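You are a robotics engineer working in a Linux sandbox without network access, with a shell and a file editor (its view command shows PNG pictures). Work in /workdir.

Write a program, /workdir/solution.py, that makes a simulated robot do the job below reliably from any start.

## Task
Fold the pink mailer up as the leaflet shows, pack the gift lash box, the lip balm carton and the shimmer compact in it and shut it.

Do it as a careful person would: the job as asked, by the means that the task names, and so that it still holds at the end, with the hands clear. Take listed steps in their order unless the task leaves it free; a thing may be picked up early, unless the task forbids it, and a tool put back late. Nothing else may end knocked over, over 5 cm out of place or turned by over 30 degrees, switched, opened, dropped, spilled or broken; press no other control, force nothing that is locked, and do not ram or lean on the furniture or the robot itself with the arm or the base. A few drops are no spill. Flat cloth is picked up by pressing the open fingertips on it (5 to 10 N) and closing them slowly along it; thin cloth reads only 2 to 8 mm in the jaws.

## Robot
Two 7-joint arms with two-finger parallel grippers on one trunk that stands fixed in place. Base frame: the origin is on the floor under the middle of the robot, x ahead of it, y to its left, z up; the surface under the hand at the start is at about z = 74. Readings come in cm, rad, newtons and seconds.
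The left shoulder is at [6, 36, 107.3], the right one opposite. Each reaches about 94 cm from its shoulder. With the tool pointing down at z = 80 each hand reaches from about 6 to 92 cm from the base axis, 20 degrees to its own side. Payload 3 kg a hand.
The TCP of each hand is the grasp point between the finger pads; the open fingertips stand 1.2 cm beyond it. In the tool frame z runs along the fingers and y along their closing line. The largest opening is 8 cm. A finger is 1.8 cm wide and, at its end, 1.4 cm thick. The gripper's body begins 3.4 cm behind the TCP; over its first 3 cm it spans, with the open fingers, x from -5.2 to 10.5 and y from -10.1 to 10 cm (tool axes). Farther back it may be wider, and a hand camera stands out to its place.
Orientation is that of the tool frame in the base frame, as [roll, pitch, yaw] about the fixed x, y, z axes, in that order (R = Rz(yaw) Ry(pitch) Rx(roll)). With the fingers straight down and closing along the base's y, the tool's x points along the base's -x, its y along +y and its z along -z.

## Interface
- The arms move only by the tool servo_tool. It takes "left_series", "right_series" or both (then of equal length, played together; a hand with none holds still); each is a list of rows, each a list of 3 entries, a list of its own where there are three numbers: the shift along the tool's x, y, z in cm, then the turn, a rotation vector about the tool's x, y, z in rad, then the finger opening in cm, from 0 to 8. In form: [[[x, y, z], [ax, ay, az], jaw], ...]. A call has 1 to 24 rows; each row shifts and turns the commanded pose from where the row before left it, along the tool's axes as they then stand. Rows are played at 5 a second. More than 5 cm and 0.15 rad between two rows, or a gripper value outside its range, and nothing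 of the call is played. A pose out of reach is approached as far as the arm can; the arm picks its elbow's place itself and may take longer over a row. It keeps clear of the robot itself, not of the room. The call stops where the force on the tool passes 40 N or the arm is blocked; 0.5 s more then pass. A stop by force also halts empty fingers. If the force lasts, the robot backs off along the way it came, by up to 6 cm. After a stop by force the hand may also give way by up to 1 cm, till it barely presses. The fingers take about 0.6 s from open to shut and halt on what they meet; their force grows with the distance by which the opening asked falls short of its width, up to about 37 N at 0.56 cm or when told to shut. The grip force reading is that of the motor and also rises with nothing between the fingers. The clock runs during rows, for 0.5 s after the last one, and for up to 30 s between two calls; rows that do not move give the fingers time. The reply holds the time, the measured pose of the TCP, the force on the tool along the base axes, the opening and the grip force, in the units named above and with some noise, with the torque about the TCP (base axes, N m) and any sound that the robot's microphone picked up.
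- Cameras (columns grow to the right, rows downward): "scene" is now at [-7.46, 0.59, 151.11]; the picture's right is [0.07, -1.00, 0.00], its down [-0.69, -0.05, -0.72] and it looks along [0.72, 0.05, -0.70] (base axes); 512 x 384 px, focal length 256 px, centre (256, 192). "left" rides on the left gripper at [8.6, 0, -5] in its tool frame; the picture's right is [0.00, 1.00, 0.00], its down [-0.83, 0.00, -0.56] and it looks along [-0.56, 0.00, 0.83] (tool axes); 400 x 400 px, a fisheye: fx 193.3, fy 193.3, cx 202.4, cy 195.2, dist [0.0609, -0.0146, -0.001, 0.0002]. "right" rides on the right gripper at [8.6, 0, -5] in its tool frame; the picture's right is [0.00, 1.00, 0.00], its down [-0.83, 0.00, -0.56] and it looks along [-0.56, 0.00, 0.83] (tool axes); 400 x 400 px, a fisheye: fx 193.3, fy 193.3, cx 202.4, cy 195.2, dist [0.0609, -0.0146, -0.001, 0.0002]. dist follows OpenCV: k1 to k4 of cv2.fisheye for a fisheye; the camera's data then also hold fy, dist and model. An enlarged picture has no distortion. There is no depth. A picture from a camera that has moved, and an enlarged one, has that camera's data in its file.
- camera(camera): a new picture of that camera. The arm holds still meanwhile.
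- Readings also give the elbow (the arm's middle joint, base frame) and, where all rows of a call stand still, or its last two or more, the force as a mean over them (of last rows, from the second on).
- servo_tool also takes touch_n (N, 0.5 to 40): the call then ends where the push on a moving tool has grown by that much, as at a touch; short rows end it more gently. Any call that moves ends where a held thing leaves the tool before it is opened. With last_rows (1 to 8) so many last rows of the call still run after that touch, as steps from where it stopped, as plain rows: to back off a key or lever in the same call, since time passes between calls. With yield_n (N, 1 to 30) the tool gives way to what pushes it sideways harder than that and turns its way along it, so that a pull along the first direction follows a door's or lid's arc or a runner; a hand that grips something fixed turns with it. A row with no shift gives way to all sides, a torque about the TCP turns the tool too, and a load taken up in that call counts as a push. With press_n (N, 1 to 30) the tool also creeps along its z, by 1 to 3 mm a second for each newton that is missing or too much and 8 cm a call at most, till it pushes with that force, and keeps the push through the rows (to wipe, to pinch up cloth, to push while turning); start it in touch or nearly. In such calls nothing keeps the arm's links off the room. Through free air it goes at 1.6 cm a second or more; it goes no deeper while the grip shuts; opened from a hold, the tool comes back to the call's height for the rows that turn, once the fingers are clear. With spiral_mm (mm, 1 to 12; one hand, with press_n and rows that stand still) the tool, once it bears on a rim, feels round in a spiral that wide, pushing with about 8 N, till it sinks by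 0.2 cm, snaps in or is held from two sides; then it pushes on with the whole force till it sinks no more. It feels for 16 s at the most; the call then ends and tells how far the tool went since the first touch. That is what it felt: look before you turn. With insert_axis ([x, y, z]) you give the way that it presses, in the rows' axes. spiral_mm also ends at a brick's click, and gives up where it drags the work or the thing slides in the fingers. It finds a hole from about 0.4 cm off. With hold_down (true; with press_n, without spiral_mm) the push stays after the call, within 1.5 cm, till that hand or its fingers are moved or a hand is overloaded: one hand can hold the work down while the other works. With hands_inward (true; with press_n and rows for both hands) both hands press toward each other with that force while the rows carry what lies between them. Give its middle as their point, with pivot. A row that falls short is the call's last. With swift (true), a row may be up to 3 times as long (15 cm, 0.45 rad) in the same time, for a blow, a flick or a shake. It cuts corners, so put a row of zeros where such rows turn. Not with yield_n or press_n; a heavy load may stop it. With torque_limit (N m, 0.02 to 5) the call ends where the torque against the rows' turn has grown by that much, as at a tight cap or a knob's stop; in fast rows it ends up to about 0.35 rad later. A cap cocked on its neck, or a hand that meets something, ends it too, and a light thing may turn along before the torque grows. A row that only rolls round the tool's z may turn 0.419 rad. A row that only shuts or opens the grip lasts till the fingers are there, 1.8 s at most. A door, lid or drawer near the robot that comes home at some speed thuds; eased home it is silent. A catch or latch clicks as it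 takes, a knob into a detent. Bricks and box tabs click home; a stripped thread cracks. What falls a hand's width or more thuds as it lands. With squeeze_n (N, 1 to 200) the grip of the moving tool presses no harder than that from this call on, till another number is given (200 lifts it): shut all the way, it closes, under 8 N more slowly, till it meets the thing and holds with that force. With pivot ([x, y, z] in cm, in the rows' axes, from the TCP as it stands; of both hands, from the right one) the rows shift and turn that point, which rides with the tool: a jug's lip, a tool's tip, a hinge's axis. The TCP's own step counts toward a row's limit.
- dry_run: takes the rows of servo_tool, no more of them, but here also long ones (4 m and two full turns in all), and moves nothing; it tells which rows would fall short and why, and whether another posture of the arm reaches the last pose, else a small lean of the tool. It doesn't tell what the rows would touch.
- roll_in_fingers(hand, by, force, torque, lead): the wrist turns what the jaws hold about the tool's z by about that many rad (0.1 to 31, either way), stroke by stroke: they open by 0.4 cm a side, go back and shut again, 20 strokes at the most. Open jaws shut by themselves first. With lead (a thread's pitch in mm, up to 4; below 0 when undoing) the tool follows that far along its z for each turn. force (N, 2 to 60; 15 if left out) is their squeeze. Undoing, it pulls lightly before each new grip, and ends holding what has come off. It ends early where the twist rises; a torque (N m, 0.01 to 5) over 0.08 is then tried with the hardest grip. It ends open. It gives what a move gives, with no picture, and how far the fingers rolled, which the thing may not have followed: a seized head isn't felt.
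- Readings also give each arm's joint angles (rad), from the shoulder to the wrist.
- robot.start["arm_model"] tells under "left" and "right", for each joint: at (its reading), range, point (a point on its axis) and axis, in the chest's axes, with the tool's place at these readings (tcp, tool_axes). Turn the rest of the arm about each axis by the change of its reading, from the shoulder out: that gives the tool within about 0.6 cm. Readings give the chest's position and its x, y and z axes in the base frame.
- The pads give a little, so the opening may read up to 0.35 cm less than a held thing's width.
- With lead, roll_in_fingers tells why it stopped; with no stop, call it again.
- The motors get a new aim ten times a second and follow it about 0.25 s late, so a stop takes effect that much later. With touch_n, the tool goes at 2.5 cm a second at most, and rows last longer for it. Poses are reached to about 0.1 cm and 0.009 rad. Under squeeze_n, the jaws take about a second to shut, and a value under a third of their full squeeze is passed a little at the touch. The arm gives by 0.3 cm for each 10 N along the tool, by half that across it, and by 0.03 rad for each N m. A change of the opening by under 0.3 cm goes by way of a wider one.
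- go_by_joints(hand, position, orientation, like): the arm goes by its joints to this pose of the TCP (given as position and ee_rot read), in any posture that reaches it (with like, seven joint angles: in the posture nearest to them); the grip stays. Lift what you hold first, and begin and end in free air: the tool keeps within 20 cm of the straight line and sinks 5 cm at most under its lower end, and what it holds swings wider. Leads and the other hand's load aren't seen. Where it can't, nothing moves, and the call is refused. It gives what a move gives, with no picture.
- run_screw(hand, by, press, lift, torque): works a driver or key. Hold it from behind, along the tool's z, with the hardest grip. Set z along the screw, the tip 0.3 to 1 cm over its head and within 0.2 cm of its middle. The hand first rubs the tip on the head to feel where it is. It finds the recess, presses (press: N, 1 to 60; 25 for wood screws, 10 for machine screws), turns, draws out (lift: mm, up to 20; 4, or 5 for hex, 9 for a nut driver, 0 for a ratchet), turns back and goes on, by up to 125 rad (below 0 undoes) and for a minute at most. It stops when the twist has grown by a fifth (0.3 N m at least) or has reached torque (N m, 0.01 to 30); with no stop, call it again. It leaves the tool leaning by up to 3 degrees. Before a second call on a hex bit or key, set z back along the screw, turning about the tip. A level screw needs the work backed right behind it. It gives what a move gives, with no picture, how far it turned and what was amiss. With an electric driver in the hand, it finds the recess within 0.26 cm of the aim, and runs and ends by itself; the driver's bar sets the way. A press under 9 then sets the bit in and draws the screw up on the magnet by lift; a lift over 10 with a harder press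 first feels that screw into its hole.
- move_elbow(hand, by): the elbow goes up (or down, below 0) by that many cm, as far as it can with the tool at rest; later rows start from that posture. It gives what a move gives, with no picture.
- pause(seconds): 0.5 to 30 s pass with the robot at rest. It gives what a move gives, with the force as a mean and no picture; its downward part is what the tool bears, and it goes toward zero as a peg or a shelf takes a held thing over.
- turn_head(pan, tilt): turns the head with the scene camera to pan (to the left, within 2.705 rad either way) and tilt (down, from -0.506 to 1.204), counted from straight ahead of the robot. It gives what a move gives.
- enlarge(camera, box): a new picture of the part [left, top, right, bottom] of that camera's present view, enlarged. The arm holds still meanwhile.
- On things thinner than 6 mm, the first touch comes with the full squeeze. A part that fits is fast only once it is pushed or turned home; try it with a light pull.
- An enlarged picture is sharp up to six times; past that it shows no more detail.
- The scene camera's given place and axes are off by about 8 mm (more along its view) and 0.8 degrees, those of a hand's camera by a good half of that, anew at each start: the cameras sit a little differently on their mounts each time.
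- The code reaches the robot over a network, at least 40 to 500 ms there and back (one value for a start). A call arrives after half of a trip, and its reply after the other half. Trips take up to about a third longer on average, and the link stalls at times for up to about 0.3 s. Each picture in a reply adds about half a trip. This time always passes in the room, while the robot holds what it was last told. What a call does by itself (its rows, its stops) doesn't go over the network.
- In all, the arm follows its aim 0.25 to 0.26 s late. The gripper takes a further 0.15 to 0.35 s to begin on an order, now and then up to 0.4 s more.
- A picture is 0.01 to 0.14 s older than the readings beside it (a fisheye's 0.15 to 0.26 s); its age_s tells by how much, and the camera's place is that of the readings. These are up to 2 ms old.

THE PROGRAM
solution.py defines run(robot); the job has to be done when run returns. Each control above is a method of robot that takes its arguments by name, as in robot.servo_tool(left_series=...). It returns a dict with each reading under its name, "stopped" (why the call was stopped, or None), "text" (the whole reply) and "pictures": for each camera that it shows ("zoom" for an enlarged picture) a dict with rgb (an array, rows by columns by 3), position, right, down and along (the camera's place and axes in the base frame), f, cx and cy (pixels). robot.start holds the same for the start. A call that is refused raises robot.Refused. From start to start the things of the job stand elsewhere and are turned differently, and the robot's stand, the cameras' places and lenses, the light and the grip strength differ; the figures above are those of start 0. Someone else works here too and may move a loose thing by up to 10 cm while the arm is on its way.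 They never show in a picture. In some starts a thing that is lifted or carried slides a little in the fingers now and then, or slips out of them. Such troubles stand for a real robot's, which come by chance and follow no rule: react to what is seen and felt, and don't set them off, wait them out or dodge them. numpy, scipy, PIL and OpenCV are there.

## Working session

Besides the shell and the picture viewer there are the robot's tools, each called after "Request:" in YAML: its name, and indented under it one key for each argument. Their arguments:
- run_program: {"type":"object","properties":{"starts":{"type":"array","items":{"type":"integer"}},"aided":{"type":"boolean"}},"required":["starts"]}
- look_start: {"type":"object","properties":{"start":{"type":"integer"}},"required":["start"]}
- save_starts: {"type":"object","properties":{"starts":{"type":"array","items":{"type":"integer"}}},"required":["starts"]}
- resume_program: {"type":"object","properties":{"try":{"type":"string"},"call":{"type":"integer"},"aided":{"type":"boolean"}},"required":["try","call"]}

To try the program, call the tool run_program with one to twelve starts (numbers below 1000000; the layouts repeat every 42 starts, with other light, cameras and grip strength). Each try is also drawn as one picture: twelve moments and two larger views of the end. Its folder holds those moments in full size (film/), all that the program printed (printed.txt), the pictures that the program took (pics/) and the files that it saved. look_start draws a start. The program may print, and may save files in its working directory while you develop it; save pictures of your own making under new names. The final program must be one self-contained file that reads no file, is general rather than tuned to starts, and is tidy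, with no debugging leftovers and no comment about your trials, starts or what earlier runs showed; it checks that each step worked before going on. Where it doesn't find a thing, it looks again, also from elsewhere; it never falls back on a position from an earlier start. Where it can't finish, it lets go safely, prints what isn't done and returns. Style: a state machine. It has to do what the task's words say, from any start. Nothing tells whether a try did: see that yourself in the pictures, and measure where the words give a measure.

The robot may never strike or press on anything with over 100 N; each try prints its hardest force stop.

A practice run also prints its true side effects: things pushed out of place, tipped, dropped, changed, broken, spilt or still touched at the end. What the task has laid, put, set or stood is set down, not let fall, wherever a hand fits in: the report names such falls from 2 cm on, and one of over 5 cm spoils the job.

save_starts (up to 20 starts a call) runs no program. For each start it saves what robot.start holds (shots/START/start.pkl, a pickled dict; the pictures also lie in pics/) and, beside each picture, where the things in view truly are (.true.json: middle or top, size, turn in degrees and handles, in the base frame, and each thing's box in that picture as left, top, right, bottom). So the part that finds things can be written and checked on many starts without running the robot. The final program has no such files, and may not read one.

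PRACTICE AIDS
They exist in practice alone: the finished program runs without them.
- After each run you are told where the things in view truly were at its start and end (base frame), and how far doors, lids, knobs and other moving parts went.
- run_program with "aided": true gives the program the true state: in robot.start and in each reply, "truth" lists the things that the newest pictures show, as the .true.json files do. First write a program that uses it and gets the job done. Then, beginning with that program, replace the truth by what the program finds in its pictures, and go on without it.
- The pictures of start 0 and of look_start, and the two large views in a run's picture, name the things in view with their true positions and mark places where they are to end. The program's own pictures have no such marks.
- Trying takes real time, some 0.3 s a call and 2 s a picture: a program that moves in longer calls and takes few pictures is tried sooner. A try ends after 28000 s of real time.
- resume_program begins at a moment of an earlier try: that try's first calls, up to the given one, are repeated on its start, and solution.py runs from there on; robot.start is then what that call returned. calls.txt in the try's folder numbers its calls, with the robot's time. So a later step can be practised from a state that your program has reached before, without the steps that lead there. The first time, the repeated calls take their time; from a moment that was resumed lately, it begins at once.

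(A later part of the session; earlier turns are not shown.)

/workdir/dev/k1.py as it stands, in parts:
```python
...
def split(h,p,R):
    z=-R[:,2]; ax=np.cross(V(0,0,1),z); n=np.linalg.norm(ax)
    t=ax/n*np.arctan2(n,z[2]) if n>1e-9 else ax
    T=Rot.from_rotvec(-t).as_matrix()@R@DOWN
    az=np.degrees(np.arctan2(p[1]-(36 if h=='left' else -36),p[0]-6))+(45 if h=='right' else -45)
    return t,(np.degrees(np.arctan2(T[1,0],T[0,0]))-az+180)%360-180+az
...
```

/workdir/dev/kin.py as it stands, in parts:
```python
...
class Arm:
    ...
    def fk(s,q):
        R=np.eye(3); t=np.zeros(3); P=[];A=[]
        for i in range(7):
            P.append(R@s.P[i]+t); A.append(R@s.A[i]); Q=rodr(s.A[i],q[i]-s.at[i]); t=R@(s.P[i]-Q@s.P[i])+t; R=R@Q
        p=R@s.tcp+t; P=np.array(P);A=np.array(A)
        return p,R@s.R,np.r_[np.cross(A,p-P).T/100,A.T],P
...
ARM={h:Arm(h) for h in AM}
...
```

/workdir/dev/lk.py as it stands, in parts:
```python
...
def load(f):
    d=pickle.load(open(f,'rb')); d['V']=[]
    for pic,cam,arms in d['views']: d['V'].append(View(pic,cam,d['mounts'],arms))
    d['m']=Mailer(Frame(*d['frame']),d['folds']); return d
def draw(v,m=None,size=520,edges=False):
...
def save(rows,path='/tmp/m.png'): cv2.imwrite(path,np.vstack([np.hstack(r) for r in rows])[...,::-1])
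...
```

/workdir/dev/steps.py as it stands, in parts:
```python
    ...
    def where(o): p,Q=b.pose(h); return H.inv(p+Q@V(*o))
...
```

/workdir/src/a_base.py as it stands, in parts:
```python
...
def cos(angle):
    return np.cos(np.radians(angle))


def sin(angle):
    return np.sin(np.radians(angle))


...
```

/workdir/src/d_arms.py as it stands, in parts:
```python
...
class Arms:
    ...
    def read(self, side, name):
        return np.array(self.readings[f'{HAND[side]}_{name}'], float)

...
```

View /workdir/runs/066_start58/film.png

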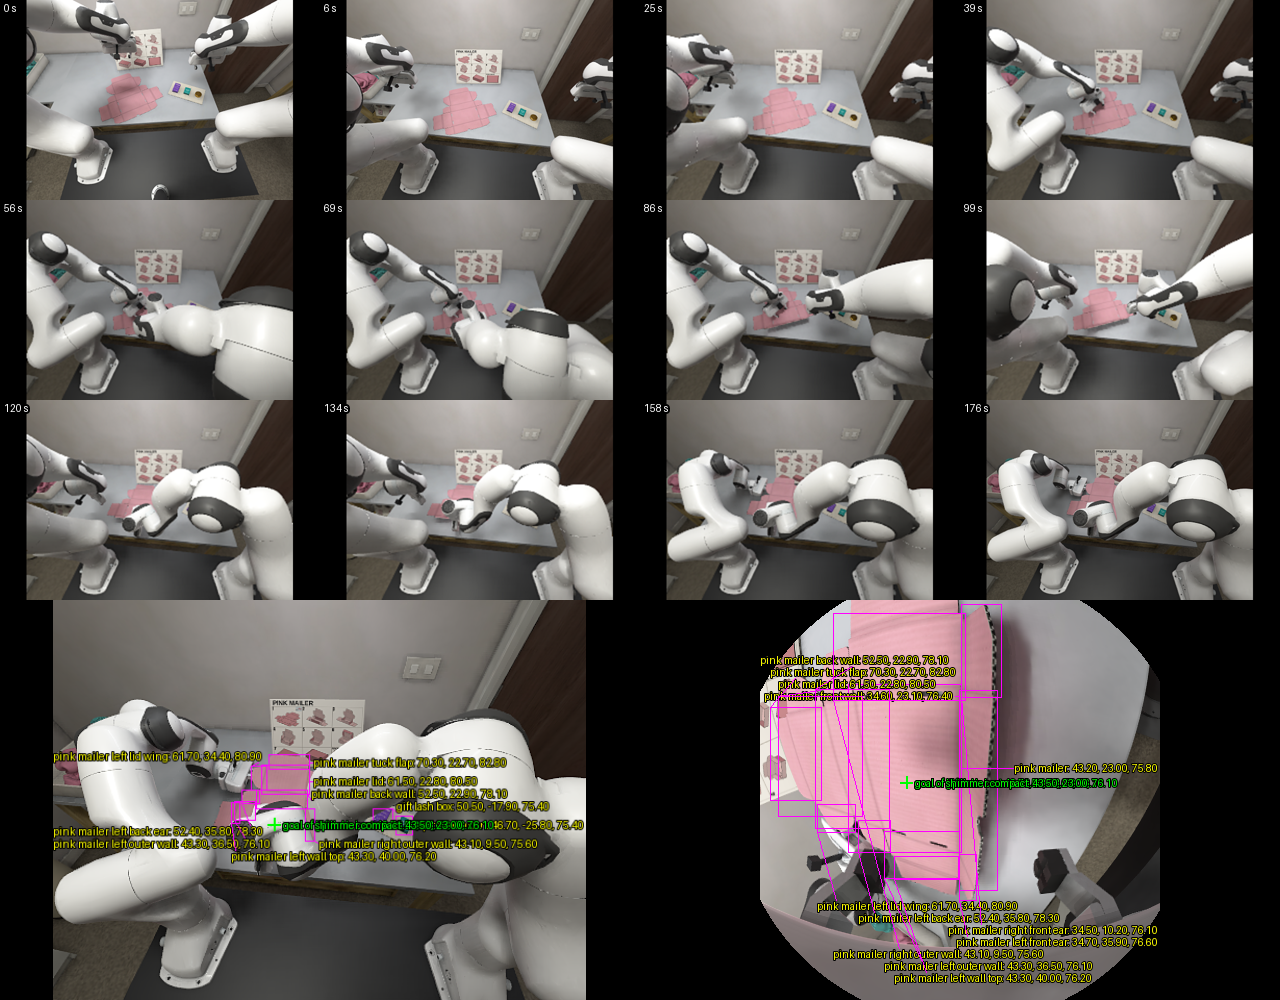

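```bash
cd /workdir && awk '$1>=76 && $1<=93 {print $1, "R", $12,$13,$14,$15,$16,$17,$18, " L", $2,$3,$4,$5,$6,$7,$8}' runs/066_start58/joints.txt; python3 - <<'EOF'
import pickle
s=pickle.load(open('shots/16/start.pkl','rb'))
am=s['arm_model']['right']
for j in (am['joints'] if 'joints' in am else am): print(j if isinstance(j,dict) else (j,am[j]))
EOF
for f in runs/05[5-9]_*/printed.txt runs/06[456]_*/printed.txt; do n=$(grep -m1 -n "start_back:14[0-9]* r .*w[56]" $f | cut -d: -f1); c=$(grep -m1 "start_back:.* r .*w[56]\.[0-9]*/" $f | grep -o "#[0-9]*" | tr -d '#'); d=$(dirname $f); [ -f $d/joints.txt ] && [ -n "$c" ] && echo $(basename $d) $(grep -m1 "square_up" $f | grep -o "([0-9.,-]*)" | head -1) $(awk -v c=$c '$1==c || $1==c+1 {printf "[%.1f %.1f %.1f %.1f %.1f %.1f %.1f] ", $12,$13,$14,$15,$16,$17,$18}' $d/joints.txt); done
```

```text
76 R 0.871 0.037 -0.059 2.494 0.002 0.609 0.288  L -0.311 -0.318 -0.052 2.901 -0.03 0.553 -0.86
77 R 1.185 0.562 -0.033 1.988 -0.686 0.543 0.175  L -0.312 -0.319 -0.052 2.902 -0.03 0.553 -0.86
78 R 1.173 0.667 -0.061 1.936 -0.717 0.478 0.194  L -0.312 -0.319 -0.052 2.902 -0.03 0.555 -0.86
79 R 1.178 0.665 -0.065 1.936 -0.723 0.478 0.199  L -0.312 -0.319 -0.052 2.901 -0.03 0.555 -0.86
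80 R 1.361 0.684 -0.218 1.946 -0.923 0.489 0.459  L -0.312 -0.318 -0.052 2.901 -0.03 0.555 -0.86
81 R 1.358 0.682 -0.216 1.946 -0.92 0.489 0.454  L -0.262 0.707 -0.037 1.854 0.902 1.087 0.623
82 R 1.358 0.684 -0.216 1.946 -0.92 0.489 0.454  L -0.264 0.764 -0.028 1.833 0.918 1.058 0.597
83 R 1.246 0.414 -0.143 1.967 -0.77 0.658 0.15  L -0.264 0.764 -0.028 1.834 0.918 1.056 0.597
84 R 1.246 0.414 -0.143 1.969 -0.773 0.658 0.154  L -0.213 0.737 0.012 1.888 0.963 0.99 0.614
85 R 1.36 0.684 -0.216 1.944 -0.927 0.49 0.466  L -0.504 0.983 0.175 1.653 1.11 1.59 0.522
86 R 1.36 0.684 -0.216 1.946 -0.927 0.49 0.468  L -0.504 0.983 0.175 1.653 1.11 1.59 0.522
87 R 1.389 0.494 -0.159 2.049 -0.871 0.602 0.417  L -0.504 0.984 0.175 1.653 1.11 1.59 0.522
88 R 1.389 0.494 -0.159 2.049 -0.871 0.602 0.417  L -0.504 0.983 0.175 1.653 1.11 1.59 0.522
89 R 1.389 0.492 -0.159 2.049 -0.871 0.602 0.415  L -0.504 0.983 0.175 1.653 1.11 1.59 0.522
90 R 1.389 0.492 -0.159 2.049 -0.871 0.602 0.415  L -0.504 0.983 0.175 1.653 1.11 1.59 0.522
91 R 1.389 0.492 -0.159 2.049 -0.871 0.602 0.415  L -0.504 0.983 0.175 1.653 1.11 1.59 0.522
92 R 1.389 0.492 -0.159 2.049 -0.871 0.602 0.415  L -0.504 0.983 0.175 1.653 1.11 1.59 0.522
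93 R 1.389 0.492 -0.159 2.049 -0.871 0.602 0.415  L -0.504 0.983 0.175 1.653 1.11 1.59 0.522
('at', [0.12252, 0.01972, 0.08046, 2.19353, -0.00209, 0.92852, 0.20368])
('range', [[-2.86234, 2.86234], [-1.72788, 1.72788], [-2.86234, 2.86234], [0.10472, 3.03687], [-2.86234, 2.86234], [-0.57596, 3.12414], [-3.64774, 2.07694]])
('point', [[6.0, -36.0, 0.0], [6.0, -36.0, 0.0], [6.62, -35.92, 31.59], [14.7, -34.26, 31.43], [49.65, -27.04, 15.04], [49.65, -27.04, 15.04], [58.27, -25.26, 4.34]])
('axis', [[0.0, 0.0, 1.0], [-0.1221, 0.9925, 0.0], [0.0195, 0.0024, 0.9998], [-0.2015, 0.9795, 0.0016], [0.7841, 0.1623, -0.599], [-0.2027, 0.9792, -0.0001], [0.0, -0.0001, -1.0]])
('slides', [False, False, False, False, False, False, False])
('tcp', [58.27, -25.26, -5.66])
('tool_axes', [[-1.0, -0.0004, 0.0], [-0.0004, 1.0, -0.0001], [0.0, -0.0001, -1.0]])
057_start0 (52.0,24.1,-90.3) [1.3 0.8 -0.3 1.8 -0.8 0.4 0.3] [1.0 0.9 -0.1 1.3 0.1 1.0 0.9]
057_start13 (47.2,23.9,-89.7) [1.2 0.7 -0.1 1.9 -1.0 0.5 0.4] [1.0 0.8 0.0 1.5 -0.0 0.9 1.0]
057_start22 (47.5,24.3,-89.8) [1.2 0.7 -0.2 1.8 -0.9 0.5 0.4] [1.0 0.8 -0.0 1.5 0.0 0.9 1.0]
057_start23 (47.5,24.0,-90.0) [1.2 0.7 -0.1 1.9 -1.0 0.5 0.4] [1.0 0.8 0.0 1.5 -0.0 0.9 1.0]
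057_start25 (47.4,23.9,-90.5) [1.2 0.7 -0.1 1.9 -1.0 0.5 0.4] [0.9 0.7 0.0 1.5 -0.0 0.9 1.0]
057_start26 (47.0,24.0,-90.0) [1.3 0.7 -0.2 1.9 -0.9 0.5 0.4] [1.0 0.7 -0.0 1.5 0.0 0.9 1.0]
057_start29 (47.2,24.0,-90.2) [1.4 0.7 -0.3 1.9 -0.8 0.4 0.3] [1.1 0.8 -0.2 1.5 0.1 0.9 0.9]
059_start0 (52.2,24.2,-89.4) [1.3 0.8 -0.3 1.8 -0.8 0.4 0.2] [1.0 0.9 -0.1 1.3 0.1 1.0 0.9]
059_start13 (47.3,24.2,-90.0) [1.2 0.7 -0.1 1.8 -1.0 0.5 0.4] [1.0 0.8 0.0 1.5 -0.0 0.9 1.0]
059_start14 (52.1,24.0,-90.2) [1.3 0.8 -0.3 1.8 -0.8 0.4 0.3] [1.0 0.8 -0.1 1.3 0.1 1.0 0.9]
059_start15 (47.3,24.0,-89.8) [1.4 0.7 -0.3 1.9 -0.9 0.5 0.4] [1.0 0.7 -0.1 1.5 0.1 0.9 0.9]
059_start19 (47.3,24.2,-90.2) [1.3 0.7 -0.3 1.9 -0.8 0.5 0.3] [1.0 0.8 -0.1 1.5 0.1 0.9 0.9]
059_start5 (47.4,24.1,-90.3) [1.3 0.7 -0.2 1.9 -0.9 0.5 0.4] [1.0 0.8 -0.1 1.5 0.1 0.9 0.9]
059_start6 (47.3,23.8,-90.3) [1.3 0.7 -0.2 1.9 -0.9 0.5 0.4] [1.0 0.7 0.0 1.5 0.0 0.9 1.0]
059_start8 (47.1,24.1,-89.8) [1.2 0.7 -0.2 1.9 -0.9 0.5 0.4] [1.0 0.7 0.0 1.5 -0.0 0.9 1.0]
064_start44 (47.2,23.9,-90.2) [1.5 0.8 -0.4 1.9 -0.7 0.4 0.3] [1.1 0.8 -0.2 1.5 0.2 0.9 0.9]
064_start45 (47.1,24.0,-90.0) [1.5 0.8 -0.4 1.9 -0.7 0.4 0.2] [1.2 0.8 -0.3 1.5 0.2 0.9 0.8]
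064_start60 (47.4,24.1,-90.3) [1.2 0.7 -0.1 1.8 -1.0 0.5 0.4] [0.9 0.8 0.1 1.5 -0.1 0.9 1.0]
064_start62 (47.0,23.7,-90.3) [1.3 0.7 -0.2 1.9 -0.9 0.5 0.4] [1.0 0.7 0.0 1.5 -0.0 0.9 1.0]
064_start63 (47.3,24.1,-90.2) [1.2 0.7 -0.2 1.8 -0.9 0.5 0.4] [1.0 0.7 0.0 1.5 0.0 0.9 1.0]
064_start66 (47.2,24.1,-90.0) [1.2 0.7 -0.1 1.9 -1.0 0.5 0.4] [1.0 0.8 0.0 1.5 -0.0 0.9 1.0]
064_start67 (47.3,24.0,-90.8) [1.2 0.7 -0.2 1.9 -0.9 0.5 0.4] [1.0 0.7 0.0 1.5 -0.0 0.9 1.0]
064_start69 (47.2,24.0,-90.3) [1.2 0.7 -0.1 1.8 -1.0 0.5 0.4] [0.9 0.7 0.0 1.5 -0.0 0.9 1.0]
064_start70 (47.2,24.1,-90.2) [1.3 0.7 -0.2 1.9 -0.9 0.5 0.4] [1.0 0.7 -0.1 1.5 0.1 0.9 0.9]
064_start71 (47.3,24.0,-90.5) [1.4 0.7 -0.3 1.9 -0.8 0.4 0.3] [1.1 0.7 -0.1 1.5 0.1 0.9 0.9]
065_start43 (47.1,24.2,-90.0) [1.4 0.7 -0.3 1.9 -0.8 0.5 0.3] [1.1 0.8 -0.1 1.5 0.1 0.9 0.9]
065_start86 (47.1,23.8,-90.0) [1.5 0.8 -0.4 1.9 -0.7 0.4 0.3] [1.2 0.8 -0.2 1.5 0.2 0.9 0.8]
065_start87 (47.3,24.1,-90.3) [1.5 0.8 -0.4 1.9 -0.7 0.4 0.3] [1.2 0.8 -0.3 1.5 0.2 0.9 0.8]
066_start128 (47.2,24.1,-89.8) [1.5 0.8 -0.4 1.9 -0.7 0.4 0.3] [1.1 0.8 -0.2 1.5 0.2 0.9 0.8]
066_start129 (47.1,24.0,-90.2) [1.5 0.8 -0.4 1.9 -0.7 0.4 0.3] [1.2 0.8 -0.2 1.5 0.2 0.9 0.9]
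066_start47 (47.2,24.1,-90.2) [1.1 0.7 -0.0 1.8 -1.0 0.6 0.5] [0.9 0.7 0.1 1.5 -0.1 0.9 1.0]
066_start53 (52.2,24.1,-90.0) [1.3 0.8 -0.3 1.8 -0.7 0.4 0.2] [1.0 0.9 -0.2 1.3 0.2 1.0 0.8]
066_start58 (43.2,23.1,-90.3) [1.4 0.7 -0.2 1.9 -0.9 0.5 0.5] [1.4 0.5 -0.2 2.0 -0.9 0.6 0.4]
066_start85 (47.1,24.1,-90.0) [1.3 0.7 -0.2 1.9 -0.9 0.5 0.4] [1.0 0.7 -0.1 1.5 0.1 0.9 0.9]
```

```bash
cd /workdir && ls dev; sed -n 1,80p dev/kin.py; grep -rh "dry_run\|would fall short" runs/0[1-4]*/printed.txt 2>/dev/null | cut -c1-260 | sort | uniq -c | sort -rn | head -12
```

```text
debug.py
e1.py
e10.py
e11.py
e12.py
e13.py
e14.py
e15.py
e16.py
e17.py
e18.py
e19.py
e2.py
e3.py
e4.py
e5.py
e6.py
e7.py
e8.py
e9.py
ed.py
ev.py
geo.py
inject.py
k1.py
k2.py
kin.py
lay.py
lib.py
lk.py
mock.py
pl.py
post.py
steps.py
tab.py
v1.py
v2.py
v3.py
AM={'left': {'at': [0.13177, 0.24504, 0.08186, 1.96437, -0.02478, 0.93305, 0.22619], 'range': [[-2.86234, 2.86234], [-1.72788, 1.72788], [-2.86234, 2.86234], [0.10472, 3.03687], [-2.86234, 2.86234], [-0.57596, 3.12414], [-3.64774, 2.07694]], 'point': [[6.0, 36.0, 0.0], [6.0, 36.0, 0.0], [13.6, 34.99, 30.66], [21.42, 33.28, 28.66], [56.32, 25.47, 12.42], [56.32, 25.47, 12.42], [64.9, 23.5, 1.72]], 'axis': [[0.0, 0.0, -1.0], [0.1313, 0.9913, 0.0], [-0.2405, 0.0319, -0.9701], [0.2095, 0.9776, -0.0198], [-0.783, 0.1798, 0.5954], [0.2239, 0.9746, 0.0001], [-0.0001, 0.0, 1.0]], 'slides': [False, False, False, False, False, False, False], 'tcp': [64.9, 23.5, -8.28], 'tool_axes': [[-1.0, -0.0004, -0.0001], [-0.0004, 1.0, 0.0], [0.0001, 0.0, -1.0]]}, 'right': {'at': [0.08535, 0.02025, 0.07121, 2.10679, -0.00175, 1.01473, 0.15708], 'range': [[-2.86234, 2.86234], [-1.72788, 1.72788], [-2.86234, 2.86234], [0.10472, 3.03687], [-2.86234, 2.86234], [-0.57596, 3.12414], [-3.64774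, 2.07694]], 'point': [[6.0, -36.0, 0.0], [6.0, -36.0, 0.0], [6.64, -35.95, 31.59], [14.78, -34.66, 31.43], [51.3, -28.88, 18.16], [51.3, -28.88, 18.16], [59.99, -27.5, 7.46]], 'axis': [[0.0, 0.0, 1.0], [-0.0852, 0.9964, 0.0], [0.0201, 0.0017, 0.9998], [-0.1558, 0.9878, 0.0014], [0.8388, 0.1331, -0.5279], [-0.1568, 0.9876, 0.0], [0.0, 0.0, -1.0]], 'slides': [False, False, False, False, False, False, False], 'tcp': [59.99, -27.5, -2.54], 'tool_axes': [[-1.0, -0.0004, 0.0], [-0.0004, 1.0, 0.0], [0.0, 0.0, -1.0]]}}
CH=V(0,0,107.3)
def rodr(k,a):
    K=np.array([[0,-k[2],k[1]],[k[2],0,-k[0]],[-k[1],k[0],0]]); return np.eye(3)+np.sin(a)*K+(1-np.cos(a))*K@K
class Arm:
    def __init__(s,h):
        m=AM[h]; s.at=np.array(m['at']); s.lim=np.array(m['range']); s.P=np.array(m['point'])+CH; A=np.array(m['axis']); s.A=A/np.linalg.norm(A,axis=1)[:,None]
        s.tcp=np.array(m['tcp'])+CH; s.R=np.array(m['tool_axes']).T
    def fk(s,q):
        R=np.eye(3); t=np.zeros(3); P=[];A=[]
        for i in range(7):
            P.append(R@s.P[i]+t); A.append(R@s.A[i]); Q=rodr(s.A[i],q[i]-s.at[i]); t=R@(s.P[i]-Q@s.P[i])+t; R=R@Q
        p=R@s.tcp+t; P=np.array(P);A=np.array(A)
        return p,R@s.R,np.r_[np.cross(A,p-P).T/100,A.T],P
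    def ik(s,q,p,R,bias=None,k=0,it=12,lam=0.02):
        q=np.array(q,float)
        for i in range(it):
            a,Q,J,_=s.fk(q); e=np.r_[(p-a)/100,Rot.from_matrix(R@Q.T).as_rotvec()]
            Ji=J.T@np.linalg.inv(J@J.T+lam**2*np.eye(6)); d=Ji@e
            if bias is not None and i<it-4: d+=(np.eye(7)-Ji@J)@(k*(bias-q))
            q=np.clip(q+d*min(1,0.4/(np.abs(d).max()+1e-9)),*s.lim.T)
        return q,np.linalg.norm(e[:3])*100+np.linalg.norm(e[3:])*20
ARM={h:Arm(h) for h in AM}
def dense(h,W,step=3,astep=0.11):
    out=[]
    for (p0,R0,_),(p,R,_) in zip(W,W[1:]):
        (t0,y0),(t1,y1)=split(h,p0,R0),split(h,p,R)
        m=max(1,int(np.ceil(np.linalg.norm(p-p0)/step)),int(np.ceil(np.hypot(np.linalg.norm(t1-t0),np.radians(y1-y0))/astep)))
        out+=[(p0+(p-p0)*k/m,Rot.from_rotvec(t0+(t1-t0)*k/m).as_matrix()@rz(y0+(y1-y0)*k/m)@DOWN) for k in range(1,m+1)]
    return out
def follow(h,q,W,**k):
    A=ARM[h]; p,R,_,_=A.fk(q); worst=0
    for p,R in dense(h,[(p,R,0)]+list(W)): q,e=A.ik(q,p,R,**k); worst=max(worst,e)
    return q,worst
def swivel(h,p,R,sw):
    s=1 if h=='right' else -1; A=ARM[h]; S=V(6,-s*36,107.3); az=s*np.arctan2(p[1]-S[1],p[0]-6)
    q,_=A.ik(V(az,0.2,0,2.0,0,0.9,az),p,R,it=30)
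    def ang(q):
        P=A.fk(q)[3]; ax=P[4]-S; ax/=np.linalg.norm(ax); up=Z-ax*ax[2]; up/=np.linalg.norm(up); e=P[3]-S
        return np.degrees(np.arctan2(e@np.cross(ax,up)*s,e@up))
    for i in range(120):
        a=ang(q)
        if abs(a-sw)<1.5: break
        n=np.linalg.svd(A.fk(q)[2])[2][-1]
        q,_=A.ik(q+0.05*n*np.sign((ang(q+0.01*n)-a)*(sw-a)+1e-12),p,R,it=3)
    return q
def park(b,F,s,sw=0,jaw=0):
    h=HAND[s]; w=at(F.p(s*27,-3,16),F.tool(-90),jaw); b.go(h,w,step=4.5,astep=0.14,quiet=True)
    q=swivel(h,w[0],w[1],sw); q0=np.array(b.r[h+'_joint angles'])
    if np.abs(q-q0).max()>0.3:
        t=b.r['time_s']; b.call('go_by_joints',hand=h,position=[float(x) for x in w[0]],orientation=[float(x) for x in Rot.from_matrix(w[1]).as_euler('xyz')],like=[float(x) for x in q])
        print('   park',h,q0,q,np.array(b.r[h+'_joint angles']),f"{b.r['time_s']-t:.1f}s",b.pose(h)[0]-w[0]); b.cmd[h]=w[:2]
      1 right hand would fall short: row 18, 19, 20, 21, 22, 23, 24 (row 18: the arm would meet the other arm; short by 0.9 cm and 0.0 rad; no clear posture reaches the last pose from here; it does with the tool turned by [0.367, 0.367, 0.0] rad about the base axes)
```

```bash
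cd /workdir && cat > /tmp/k.py <<'EOF'
import numpy as np,glob
from scipy.spatial.transform import Rotation as Rot
V=lambda *a:np.array(a,float)
src=open('dev/kin.py').read(); exec(src[:src.index('def dense')])
np.set_printoptions(precision=1,suppress=True,linewidth=200)
def show(h,q):
    p,R,_,P=ARM[h].fk(q); print(h,'tcp',p,'z',R[:,2]*10,'elbow',P[3],'wrist5',P[4],'j7',P[6]); return p,R,P
J={int(l.split()[0]):np.array(l.split()[1:],float) for l in open('runs/066_start58/joints.txt')}
for c in (80,86,87):
    show('right',J[c][10:17]); show('left',J[c][:7])
# closest right hand / wrist points to left shoulder, chest in all runs
def pts(h,q):
    p,R,_,P=ARM[h].fk(q); return {'hand':p-7*R[:,2],'flange':p-15*R[:,2],'j7':P[6],'j7b':p-27*R[:,2],'w5':P[4],'fore':(P[3]+P[4])/2,'elbow':P[3]}
def seg(p,a,b):
    t=np.clip((p-a)@(b-a)/((b-a)@(b-a)),0,1); return np.linalg.norm(p-a-t*(b-a))
def dists(row):
    out={}
    for h,o,q,qo in (('right','left',row[10:17],row[:7]),('left','right',row[:7],row[10:17])):
        Po=ARM[o].fk(qo)[3]
        for n,p in pts(h,q).items():
            out[h[0]+n+'-col']=seg(p,Po[0]-(0,0,33),Po[0]); out[h[0]+n+'-upper']=seg(p,Po[0],Po[2]); out[h[0]+n+'-trunk']=seg(p,V(0,0,60),V(0,0,150))
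    return out
d0=dists(J[87]); best={k:(99,'') for k in d0}
for f in glob.glob('runs/0[56]*/joints.txt'):
    if '066_start58' in f: continue
    for l in open(f):
        r=np.array(l.split(),float)
        if r[0]>130: break
        for k,v in dists(r[1:]).items():
            if v<best[k][0]: best[k]=(v,f[5:16]+f'#{r[0]:.0f}')
for k in d0:
    if d0[k]<30: print(k,f'{d0[k]:.1f}',f'{dists(J[86])[k]:.1f}', f'others min {best[k][0]:.1f}',best[k][1])
EOF
python3 /tmp/k.py
```

```text
right tcp [34.4 20.1 78.2] z [ 5.3 -0.  -8.5] elbow [ 13.2 -10.7 126.7] wrist5 [26.7 12.2 97.8] j7 [29.1 20.1 86.7]
left tcp [38.  47.9 91. ] z [  0.   0. -10.] elbow [  3.9  35.8 139.9] wrist5 [ 29.6  45.  111.7] j7 [ 38.   47.9 101. ]
right tcp [34.4 20.1 78.2] z [ 5.3 -0.  -8.5] elbow [ 13.2 -10.7 126.7] wrist5 [26.6 12.3 97.8] j7 [29.  20.1 86.7]
left tcp [63.6 35.9 79.9] z [ -0.  -10.   -0.7] elbow [ 33.7  49.6 118.1] wrist5 [59.3 56.  89. ] j7 [63.6 45.8 80.6]
right tcp [30.1 20.1 84.9] z [ 5.3  0.  -8.5] elbow [ 11.3 -14.4 131.3] wrist5 [ 22.3  12.  104.4] j7 [24.9 20.1 93.4]
left tcp [63.6 35.8 79.9] z [ -0.  -10.   -0.7] elbow [ 33.7  49.6 118. ] wrist5 [59.2 56.  88.9] j7 [63.6 45.8 80.5]
rhand-col 25.9 29.3 others min 27.0 064_start67#68
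rflange-col 22.7 25.8 others min 23.6 064_start67#68
rflange-upper 24.7 30.6 others min 24.8 057_start29#43
rflange-trunk 30.0 33.2 others min 24.7 058_start16#45
rj7-col 24.7 28.0 others min 25.6 064_start67#68
rj7-upper 28.3 34.8 others min 27.6 057_start29#43
rj7b-col 18.8 21.1 others min 18.7 059_start0/#74
rj7b-upper 18.7 22.0 others min 18.1 057_start29#43
rj7b-trunk 25.6 28.4 others min 20.6 059_start8/#64
rw5-col 29.0 31.5 others min 27.7 059_start0/#74
rw5-upper 29.1 32.8 others min 25.1 057_start29#43
rw5-trunk 25.3 29.3 others min 16.5 064_start62#69
rfore-trunk 16.8 19.9 others min 3.7 057_start26#63
relbow-trunk 18.3 17.0 others min 6.0 057_start13#70
```

```bash
cd /workdir && awk '/INJECTED..\(?.shut/{f=1} f' runs/066_start85/printed.txt | grep -vE "^\. .*(withdraw|step_aside|take_front|stand_front|free_hands|let_go|carry|bear|rest_on|lift_off)" | cut -c1-170 | head -24; echo; grep -E "shut:" runs/066_start128/printed.txt | head -4 | cut -c1-150; grep -E "shut:" runs/064_start44/printed.txt | cut -c1-150; cat > /tmp/a.py <<'EOF'
exec(open('dev/lk.py').read())
rows=[]
for f in ('runs/066_start85/look33.pkl','runs/066_start85/look35.pkl','runs/066_start47/look33.pkl'):
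    d=load(f)
    rows.append([draw(v,None,400) for v in d['V']])
save(rows)
EOF
python3 /tmp/a.py
```

```text
Could not shut the lid: INJECTED ('shut', '*path, step=1', 1, 0.45).
== recover [] #512 t973
L33 #525 t1002 recover a0.78 3s (52.2,14.9,-88.3) err[ 0.01 -0.05 -0.03]  |LID~24 tu~60
== shut [] #525 t1002
L34 #528 t1002 shut a0.78 1s (52.2,14.9,-88.3) err[ 0.01 -0.06  0.02]  |
. #529 shut:1722 r e[ 0.03  0.02 -0.03] 0d F[ 0. -0. -0.] w6.99/0
. #533 shut:1725 l e[-0.04 -0.    0.1 ] 0d F[-0.  0.  0.] w4.01/0
. #535 shut:1726 l e[-0.13 -0.09  0.02] 0d F[-0.  1.  2.] w6.48/1
. #536 shut:1727 l e[ 0.04 -0.09  0.56] 1d F[-2. -0. 12.] w6.42/0
. #537 shut:1728 l e[-0.31 -0.11  0.85] 0d F[-10.   6.  20.] w4.42/5
. #539 shut:1730 l e[-0.12 -0.1   0.06] 0d F[ 0. -0. -1.] w5.99/0
. #541 shut:1732 r e[-0.02  0.05  0.05] 0d F[0. 0. 0.] w6.99/0
L35 #547 t1060 shut a0.72 2s (52.9,14.8,-90.5) err[ 0.03 -0.06  0.17]  |LID~53 tu~42
Could not shut the lid: the lid does not stay shut.
== recover [] #547 t1060
L36 #561 t1088 recover a0.74 3s (52.9,14.8,-90.5) err[ 0.03 -0.07  0.15]  |LID~53 tu~43
== shut [] #561 t1088
L37 #564 t1088 shut a0.74 1s (52.9,14.8,-90.5) err[ 0.03 -0.07  0.11] lw=94(88) |
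. #565 shut:1722 r e[ 0.01 -0.01  0.01] 0d F[ 0. -0.  0.] w6.98/0
. #569 shut:1725 l e[-0.09 -0.05  0.02] 0d F[-1.  0.  0.] w3.96/0
. #571 shut:1726 l e[-0.14 -0.03  0.16] 0d F[0. 0. 1.] w6.50/0
. #572 shut:1727 l e[-0.03 -0.01  0.62] 1d F[-1.  2. 12.] w6.47/0
. #573 shut:1728 l e[-0.36 -0.04  0.74] 1d F[-11.   2.  16.] w4.32/3
. #575 shut:1730 l e[-0.12 -0.06  0.09] 0d F[ 1.  1. -1.] w6.02/0

. #428 shut:1722 r e[-0.01  0.01 -0.04] 0d F[-0.  0. -0.] w6.97/0
. #433 shut:1725 l e[-0.16 -0.13  0.02] 0d F[ 0.  0. -0.] w3.98/0
. #435 shut:1726 l e[-0.03 -0.07  0.13] 0d F[ 2. -0.  2.] w6.49/0
. #452 shut:1722 r e[ 0.03  0.02 -0.08] 0d F[0. 0. 0.] w6.98/0
. #425 shut:1726 r e[-0.11  0.11 -0.09] 0d F[ 0.  0. -0.] w7.00/0
. #429 shut:1729 l e[ 0.12 -0.23  0.11] 0d F[ 1. -0.  0.] w3.98/0
. #431 shut:1730 l e[-0.05  0.06  0.02] 0d F[ 1. -0.  0.] w6.48/1
. #432 shut:1731 l e[-0.08  0.04  0.21] 0d F[2. 0. 2.] w6.49/2
. #433 shut:1732 l e[-0.32 -0.05  0.02] 0d F[-6. -0.  4.] w4.39/2
. #435 shut:1734 l e[ 0.01 -0.08  0.08] 0d F[-0. -0.  0.] w6.00/0
. #437 shut:1736 r e[-0.19  0.05 -0.13] 0d F[1. 0. 1.] w7.00/0
```

View /tmp/m.png

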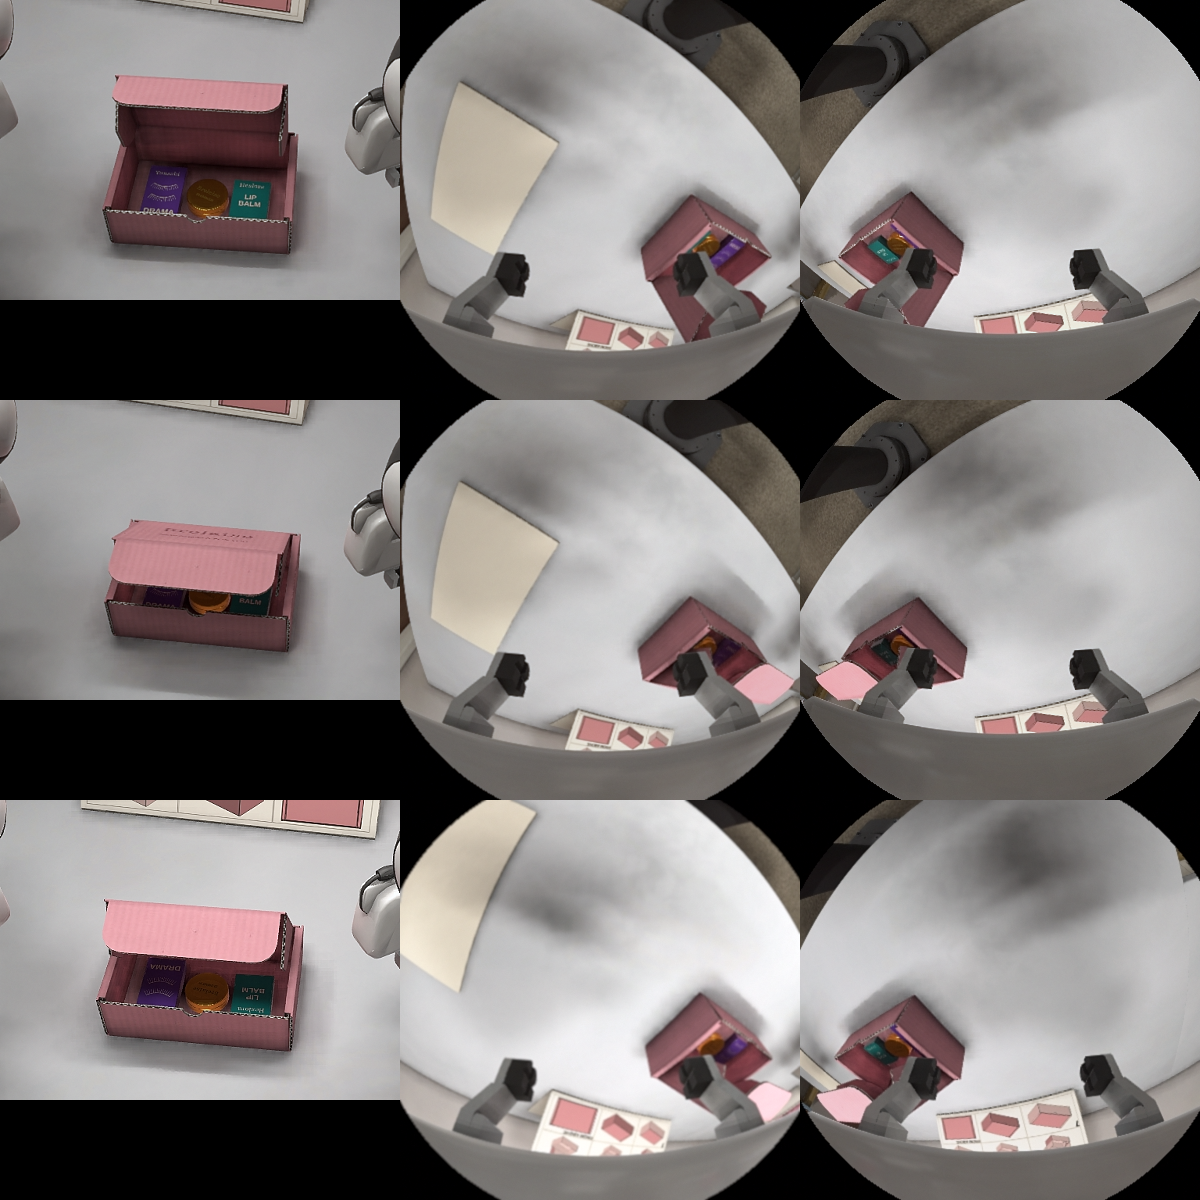

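```bash
cd /workdir && cat > dev/lidsim.py <<'EOF'
"""quasi-static lid + tuck under one sticky fingertip"""
import numpy as np, itertools
R=np.radians
def u(a): return np.stack([-np.sin(R(a)),np.cos(R(a))],-1)
def nrm(a): return np.stack([np.cos(R(a)),np.sin(R(a))],-1)
H=np.array([6.89,6.42])
def cross(a,b): return a[...,0]*b[...,1]-a[...,1]*b[...,0]
def sim(path,L0,T0,mu,band,rub,n=250):
    """path: (stages,N,2) finger points. L0,T0 = where they rest (upper band edge)"""
    L,T=L0.astype(float).copy(),T0.astype(float).copy(); cL,cT=L-band,T-band; k=0.27   # N cm per degree
    anchor=np.full(len(L),np.nan); ok=np.zeros(len(L)); rmin=np.full(len(L),9.); rmax=np.zeros(len(L)); lost=np.zeros(len(L),bool); margin=np.full(len(L),np.nan)
    for a,b in zip(path,path[1:]):
        for t in np.linspace(0,1,n):
            P=a+(b-a)*t
            for _ in range(3):
                C=H+12.46*u(L); v=u(L+T); nn=nrm(L+T); r=((P-C)*v).sum(1); d=0.14-((P-C)*nn).sum(1)
                touch=(d>0)&~lost; lost|=touch&((r<0.2)|(r>5.7)); touch&=~lost
                N=np.where(touch,30*d,0); anchor=np.where(touch&np.isfinite(anchor),anchor,r)
                F=np.clip(30*(r-anchor),-mu*N,mu*N); anchor=r-F/30
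                f=-N[:,None]*nn+F[:,None]*v
                mL=cross(P-H,f)-k*(L-cL); mT=cross(P-C,f)-k*(T-cT)
                dead=lambda m,w:np.sign(m)*np.maximum(abs(m)-w,0)
                L+=dead(mL,k*band+rub*(L>35))*0.005; T+=dead(mT,k*band)*0.05
                cL=np.maximum(cL,L-39); cT=np.maximum(cT,T-39)
            rmin=np.where(touch&np.isnan(margin),np.minimum(rmin,r),rmin); rmax=np.where(touch&np.isnan(margin),np.maximum(rmax,r),rmax)
            tip=H+12.46*u(L)+5.7*u(L+T); margin=np.where(np.isnan(margin)&(tip[:,1]<6.45),tip[:,0]+6.2,margin)
    return margin,rmin,rmax,L,T,lost
def point(L,T,r,slack=0): return H+12.46*u(L)+np.asarray(r)[...,None]*u(L+T)+0.14*nrm(L+T)+np.array([slack,0])
ST=[(-4,30,0),(-4,50,0),(-1,65,0),(3,80,0),(8,95,0),(14,105,0),(22,110,.1),(30,112,.2),(38,113,.3),(46,113,.3),(53,113,.3),(59,113,.3),(64,113,.3),(68,112,.3),(71,110,.3)]
cases=np.array(list(itertools.product((12,25,38,50,57),(42,60),(0.4,0.75),(10,),(0,3),(-3,3))),float)
L0,T0,mu,band,rub,err=cases.T; est=L0+err; one=np.ones(len(L0))
def report(name,path):
    m,rmin,rmax,L,T,lost=sim(np.array(path),L0,T0,mu,band,rub,120)
    good=(m>0)|(np.isnan(m)&~lost&(T>100))
    print(name,f'{good.mean():.2f}',' '.join(f'L{l}:{good[(L0==l)&(mu<.5)].mean():.1f}/{good[(L0==l)&(mu>.5)].mean():.1f}' for l in (12,25,38,50,57)),f'rmin {np.percentile(rmin,10):.1f} rmax {rmax.max():.1f} margin {np.nanpercentile(m,10):.1f}')
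if __name__=='__main__':
    report('old',[point(np.maximum(l,est-12),t*one,2.9*one,s) for l,t,s in ST])
    for off,r0,r1 in itertools.product((0,6,12,18),(2.9,4.2),(2.9,3.6)):
        path=[]
        for l,t,s in ST:
            lid=np.maximum(l,np.minimum(est+np.interp(t,(30,50,70,110),(0,0.5*off,off,off)),66))
            path.append(point(lid,t*one,np.interp(t,(50,110),(r0,r1))*one,s))
        report(f'off{off} r{r0}-{r1}',path)
EOF
time python3 dev/lidsim.py 2>&1 | grep -v Warn
```

```text
old 0.04 L12:0.0/0.0 L25:0.0/0.0 L38:0.0/0.0 L50:0.0/0.1 L57:0.0/0.2 rmin 0.2 rmax 5.7 margin 3.0
off0 r2.9-2.9 0.28 L12:0.0/0.5 L25:0.0/0.5 L38:0.0/0.5 L50:0.0/0.5 L57:0.2/0.5 rmin 0.2 rmax 5.7 margin 1.7
off0 r2.9-3.6 0.24 L12:0.0/0.2 L25:0.0/0.5 L38:0.0/0.5 L50:0.0/0.5 L57:0.1/0.5 rmin 0.2 rmax 5.7 margin 1.9
off0 r4.2-2.9 0.30 L12:0.0/0.4 L25:0.0/0.5 L38:0.0/0.6 L50:0.0/0.6 L57:0.2/0.6 rmin 0.2 rmax 5.7 margin 1.5
off0 r4.2-3.6 0.25 L12:0.0/0.1 L25:0.0/0.2 L38:0.0/0.5 L50:0.0/0.8 L57:0.1/0.8 rmin 0.2 rmax 5.7 margin 1.7
off6 r2.9-2.9 0.33 L12:0.0/0.5 L25:0.0/0.6 L38:0.0/0.6 L50:0.1/0.6 L57:0.2/0.5 rmin 0.2 rmax 5.7 margin -3.3
off6 r2.9-3.6 0.25 L12:0.0/0.2 L25:0.0/0.5 L38:0.0/0.6 L50:0.1/0.6 L57:0.1/0.2 rmin 0.2 rmax 5.7 margin -2.6
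off6 r4.2-2.9 0.41 L12:0.0/0.5 L25:0.0/0.6 L38:0.0/0.8 L50:0.1/0.9 L57:0.5/0.8 rmin 0.2 rmax 5.7 margin -1.5
off6 r4.2-3.6 0.33 L12:0.0/0.2 L25:0.0/0.5 L38:0.0/0.6 L50:0.0/0.9 L57:0.2/0.8 rmin 0.2 rmax 5.7 margin -3.3
off12 r2.9-2.9 0.44 L12:0.0/0.8 L25:0.0/0.9 L38:0.0/0.9 L50:0.4/0.8 L57:0.2/0.5 rmin 0.2 rmax 5.7 margin -4.0
off12 r2.9-3.6 0.30 L12:0.0/0.4 L25:0.0/0.8 L38:0.0/0.9 L50:0.4/0.6 L57:0.0/0.0 rmin 0.2 rmax 5.7 margin -4.0
off12 r4.2-2.9 0.42 L12:0.0/0.5 L25:0.0/0.5 L38:0.0/0.8 L50:0.1/1.0 L57:0.5/0.9 rmin 0.2 rmax 5.7 margin -3.8
off12 r4.2-3.6 0.33 L12:0.0/0.2 L25:0.0/0.5 L38:0.0/0.5 L50:0.0/1.0 L57:0.4/0.6 rmin 0.2 rmax 5.7 margin -3.8
off18 r2.9-2.9 0.47 L12:0.0/1.0 L25:0.0/1.0 L38:0.0/1.0 L50:0.5/0.5 L57:0.2/0.5 rmin 0.2 rmax 5.7 margin -4.0
off18 r2.9-3.6 0.25 L12:0.0/0.5 L25:0.0/1.0 L38:0.0/1.0 L50:0.0/0.0 L57:0.0/0.0 rmin 0.2 rmax 5.7 margin -4.0
off18 r4.2-2.9 0.42 L12:0.0/0.5 L25:0.0/0.5 L38:0.0/0.8 L50:0.1/1.0 L57:0.5/0.9 rmin 0.2 rmax 5.7 margin -3.8
off18 r4.2-3.6 0.30 L12:0.0/0.2 L25:0.0/0.4 L38:0.0/0.5 L50:0.0/1.0 L57:0.2/0.6 rmin 0.2 rmax 5.7 margin -3.7
real	0m18.262s
user	0m18.339s
sys	0m0.028s
```

```bash
cd /workdir && cat > /tmp/o.py <<'EOF'
import sys; sys.path.insert(0,'dev'); import warnings; warnings.simplefilter('ignore')
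from lidsim import *
from multiprocessing import Pool
cases=np.array([(l,t,m,10,rb,e) for l,t in ((12,45),(24,60),(38,68),(38,48),(48,45),(53,43),(57,46)) for m in (0.5,0.62,0.75) for rb in (0,2) for e in (-3,3)],float)
L0,T0,mu,band,rub,err=cases.T; est=L0+err; one=np.ones(len(L0))
def build(off,cap,r0,r1,back):
    path=[]
    for l,t,s in ST:
        lid=np.maximum(l,np.minimum(est+np.interp(t,(30,50),(0.3*off,off)),np.interp(t,(60,85),(cap,cap-back))))
        path.append(point(lid,t*one,np.interp(t,(50,90),(r0,r1))*one,s))
    return np.array(path)
def f(p):
    m,rmin,rmax,L,T,lost=sim(build(*p),L0,T0,mu,band,rub,70)
    good=(m>0.2)|(np.isnan(m)&~lost&(T>100))
    return good.mean(),p,' '.join(f'{l:.0f}/{t:.0f}:{good[(L0==l)&(T0==t)].mean():.1f}' for l,t in dict.fromkeys(zip(L0,T0))),[round(good[mu==x].mean(),2) for x in (0.5,0.62,0.75)]
if __name__=='__main__':
    P=list(itertools.product((10,16,22,28),(58,62,66,70),(2.9,3.7,4.4),(2.9,),(0,5,10)))
    for r in sorted(Pool(4).map(f,P),reverse=True)[:14]: print(f'{r[0]:.2f}',*r[1:])
EOF
nproc; time python3 /tmp/o.py
```

```text
2
0.49 (22, 66, 2.9, 2.9, 5) 12/45:0.2 24/60:0.2 38/68:0.1 38/48:0.8 48/45:0.9 53/43:0.6 57/46:0.6 [np.float64(0.18), np.float64(0.5), np.float64(0.79)]
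0.49 (16, 66, 2.9, 2.9, 5) 12/45:0.2 24/60:0.3 38/68:0.3 38/48:0.7 48/45:0.8 53/43:0.5 57/46:0.6 [np.float64(0.11), np.float64(0.46), np.float64(0.89)]
0.48 (28, 66, 2.9, 2.9, 5) 12/45:0.2 24/60:0.1 38/68:0.0 38/48:0.9 48/45:0.9 53/43:0.7 57/46:0.6 [np.float64(0.25), np.float64(0.5), np.float64(0.68)]
0.48 (16, 70, 2.9, 2.9, 10) 12/45:0.2 24/60:0.3 38/68:0.3 38/48:0.7 48/45:0.8 53/43:0.6 57/46:0.4 [np.float64(0.11), np.float64(0.46), np.float64(0.86)]
0.46 (22, 70, 2.9, 2.9, 10) 12/45:0.2 24/60:0.2 38/68:0.1 38/48:0.8 48/45:0.9 53/43:0.5 57/46:0.5 [np.float64(0.18), np.float64(0.43), np.float64(0.79)]
0.46 (22, 70, 2.9, 2.9, 5) 12/45:0.2 24/60:0.2 38/68:0.1 38/48:0.9 48/45:0.8 53/43:0.5 57/46:0.5 [np.float64(0.18), np.float64(0.43), np.float64(0.79)]
0.46 (22, 66, 2.9, 2.9, 10) 12/45:0.2 24/60:0.2 38/68:0.1 38/48:0.8 48/45:0.8 53/43:0.6 57/46:0.5 [np.float64(0.14), np.float64(0.46), np.float64(0.79)]
0.46 (10, 70, 2.9, 2.9, 10) 12/45:0.2 24/60:0.3 38/68:0.6 38/48:0.5 48/45:0.7 53/43:0.5 57/46:0.5 [np.float64(0.04), np.float64(0.43), np.float64(0.93)]
0.45 (28, 70, 2.9, 2.9, 5) 12/45:0.2 24/60:0.1 38/68:0.0 38/48:0.8 48/45:0.8 53/43:0.6 57/46:0.7 [np.float64(0.21), np.float64(0.46), np.float64(0.68)]
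0.45 (28, 62, 2.9, 2.9, 0) 12/45:0.2 24/60:0.1 38/68:0.2 38/48:1.0 48/45:0.9 53/43:0.5 57/46:0.3 [np.float64(0.25), np.float64(0.36), np.float64(0.75)]
0.45 (22, 62, 2.9, 2.9, 0) 12/45:0.2 24/60:0.2 38/68:0.2 38/48:0.9 48/45:0.9 53/43:0.4 57/46:0.3 [np.float64(0.21), np.float64(0.32), np.float64(0.82)]
0.45 (16, 70, 2.9, 2.9, 5) 12/45:0.2 24/60:0.3 38/68:0.3 38/48:0.7 48/45:0.8 53/43:0.4 57/46:0.4 [np.float64(0.11), np.float64(0.43), np.float64(0.82)]
0.45 (16, 66, 2.9, 2.9, 10) 12/45:0.2 24/60:0.3 38/68:0.3 38/48:0.7 48/45:0.8 53/43:0.5 57/46:0.4 [np.float64(0.07), np.float64(0.39), np.float64(0.89)]
0.45 (10, 70, 3.7, 2.9, 10) 12/45:0.2 24/60:0.2 38/68:0.1 38/48:0.6 48/45:0.8 53/43:0.7 57/46:0.7 [np.float64(0.11), np.float64(0.5), np.float64(0.75)]
real	0m40.677s
user	1m19.972s
sys	0m0.075s
```

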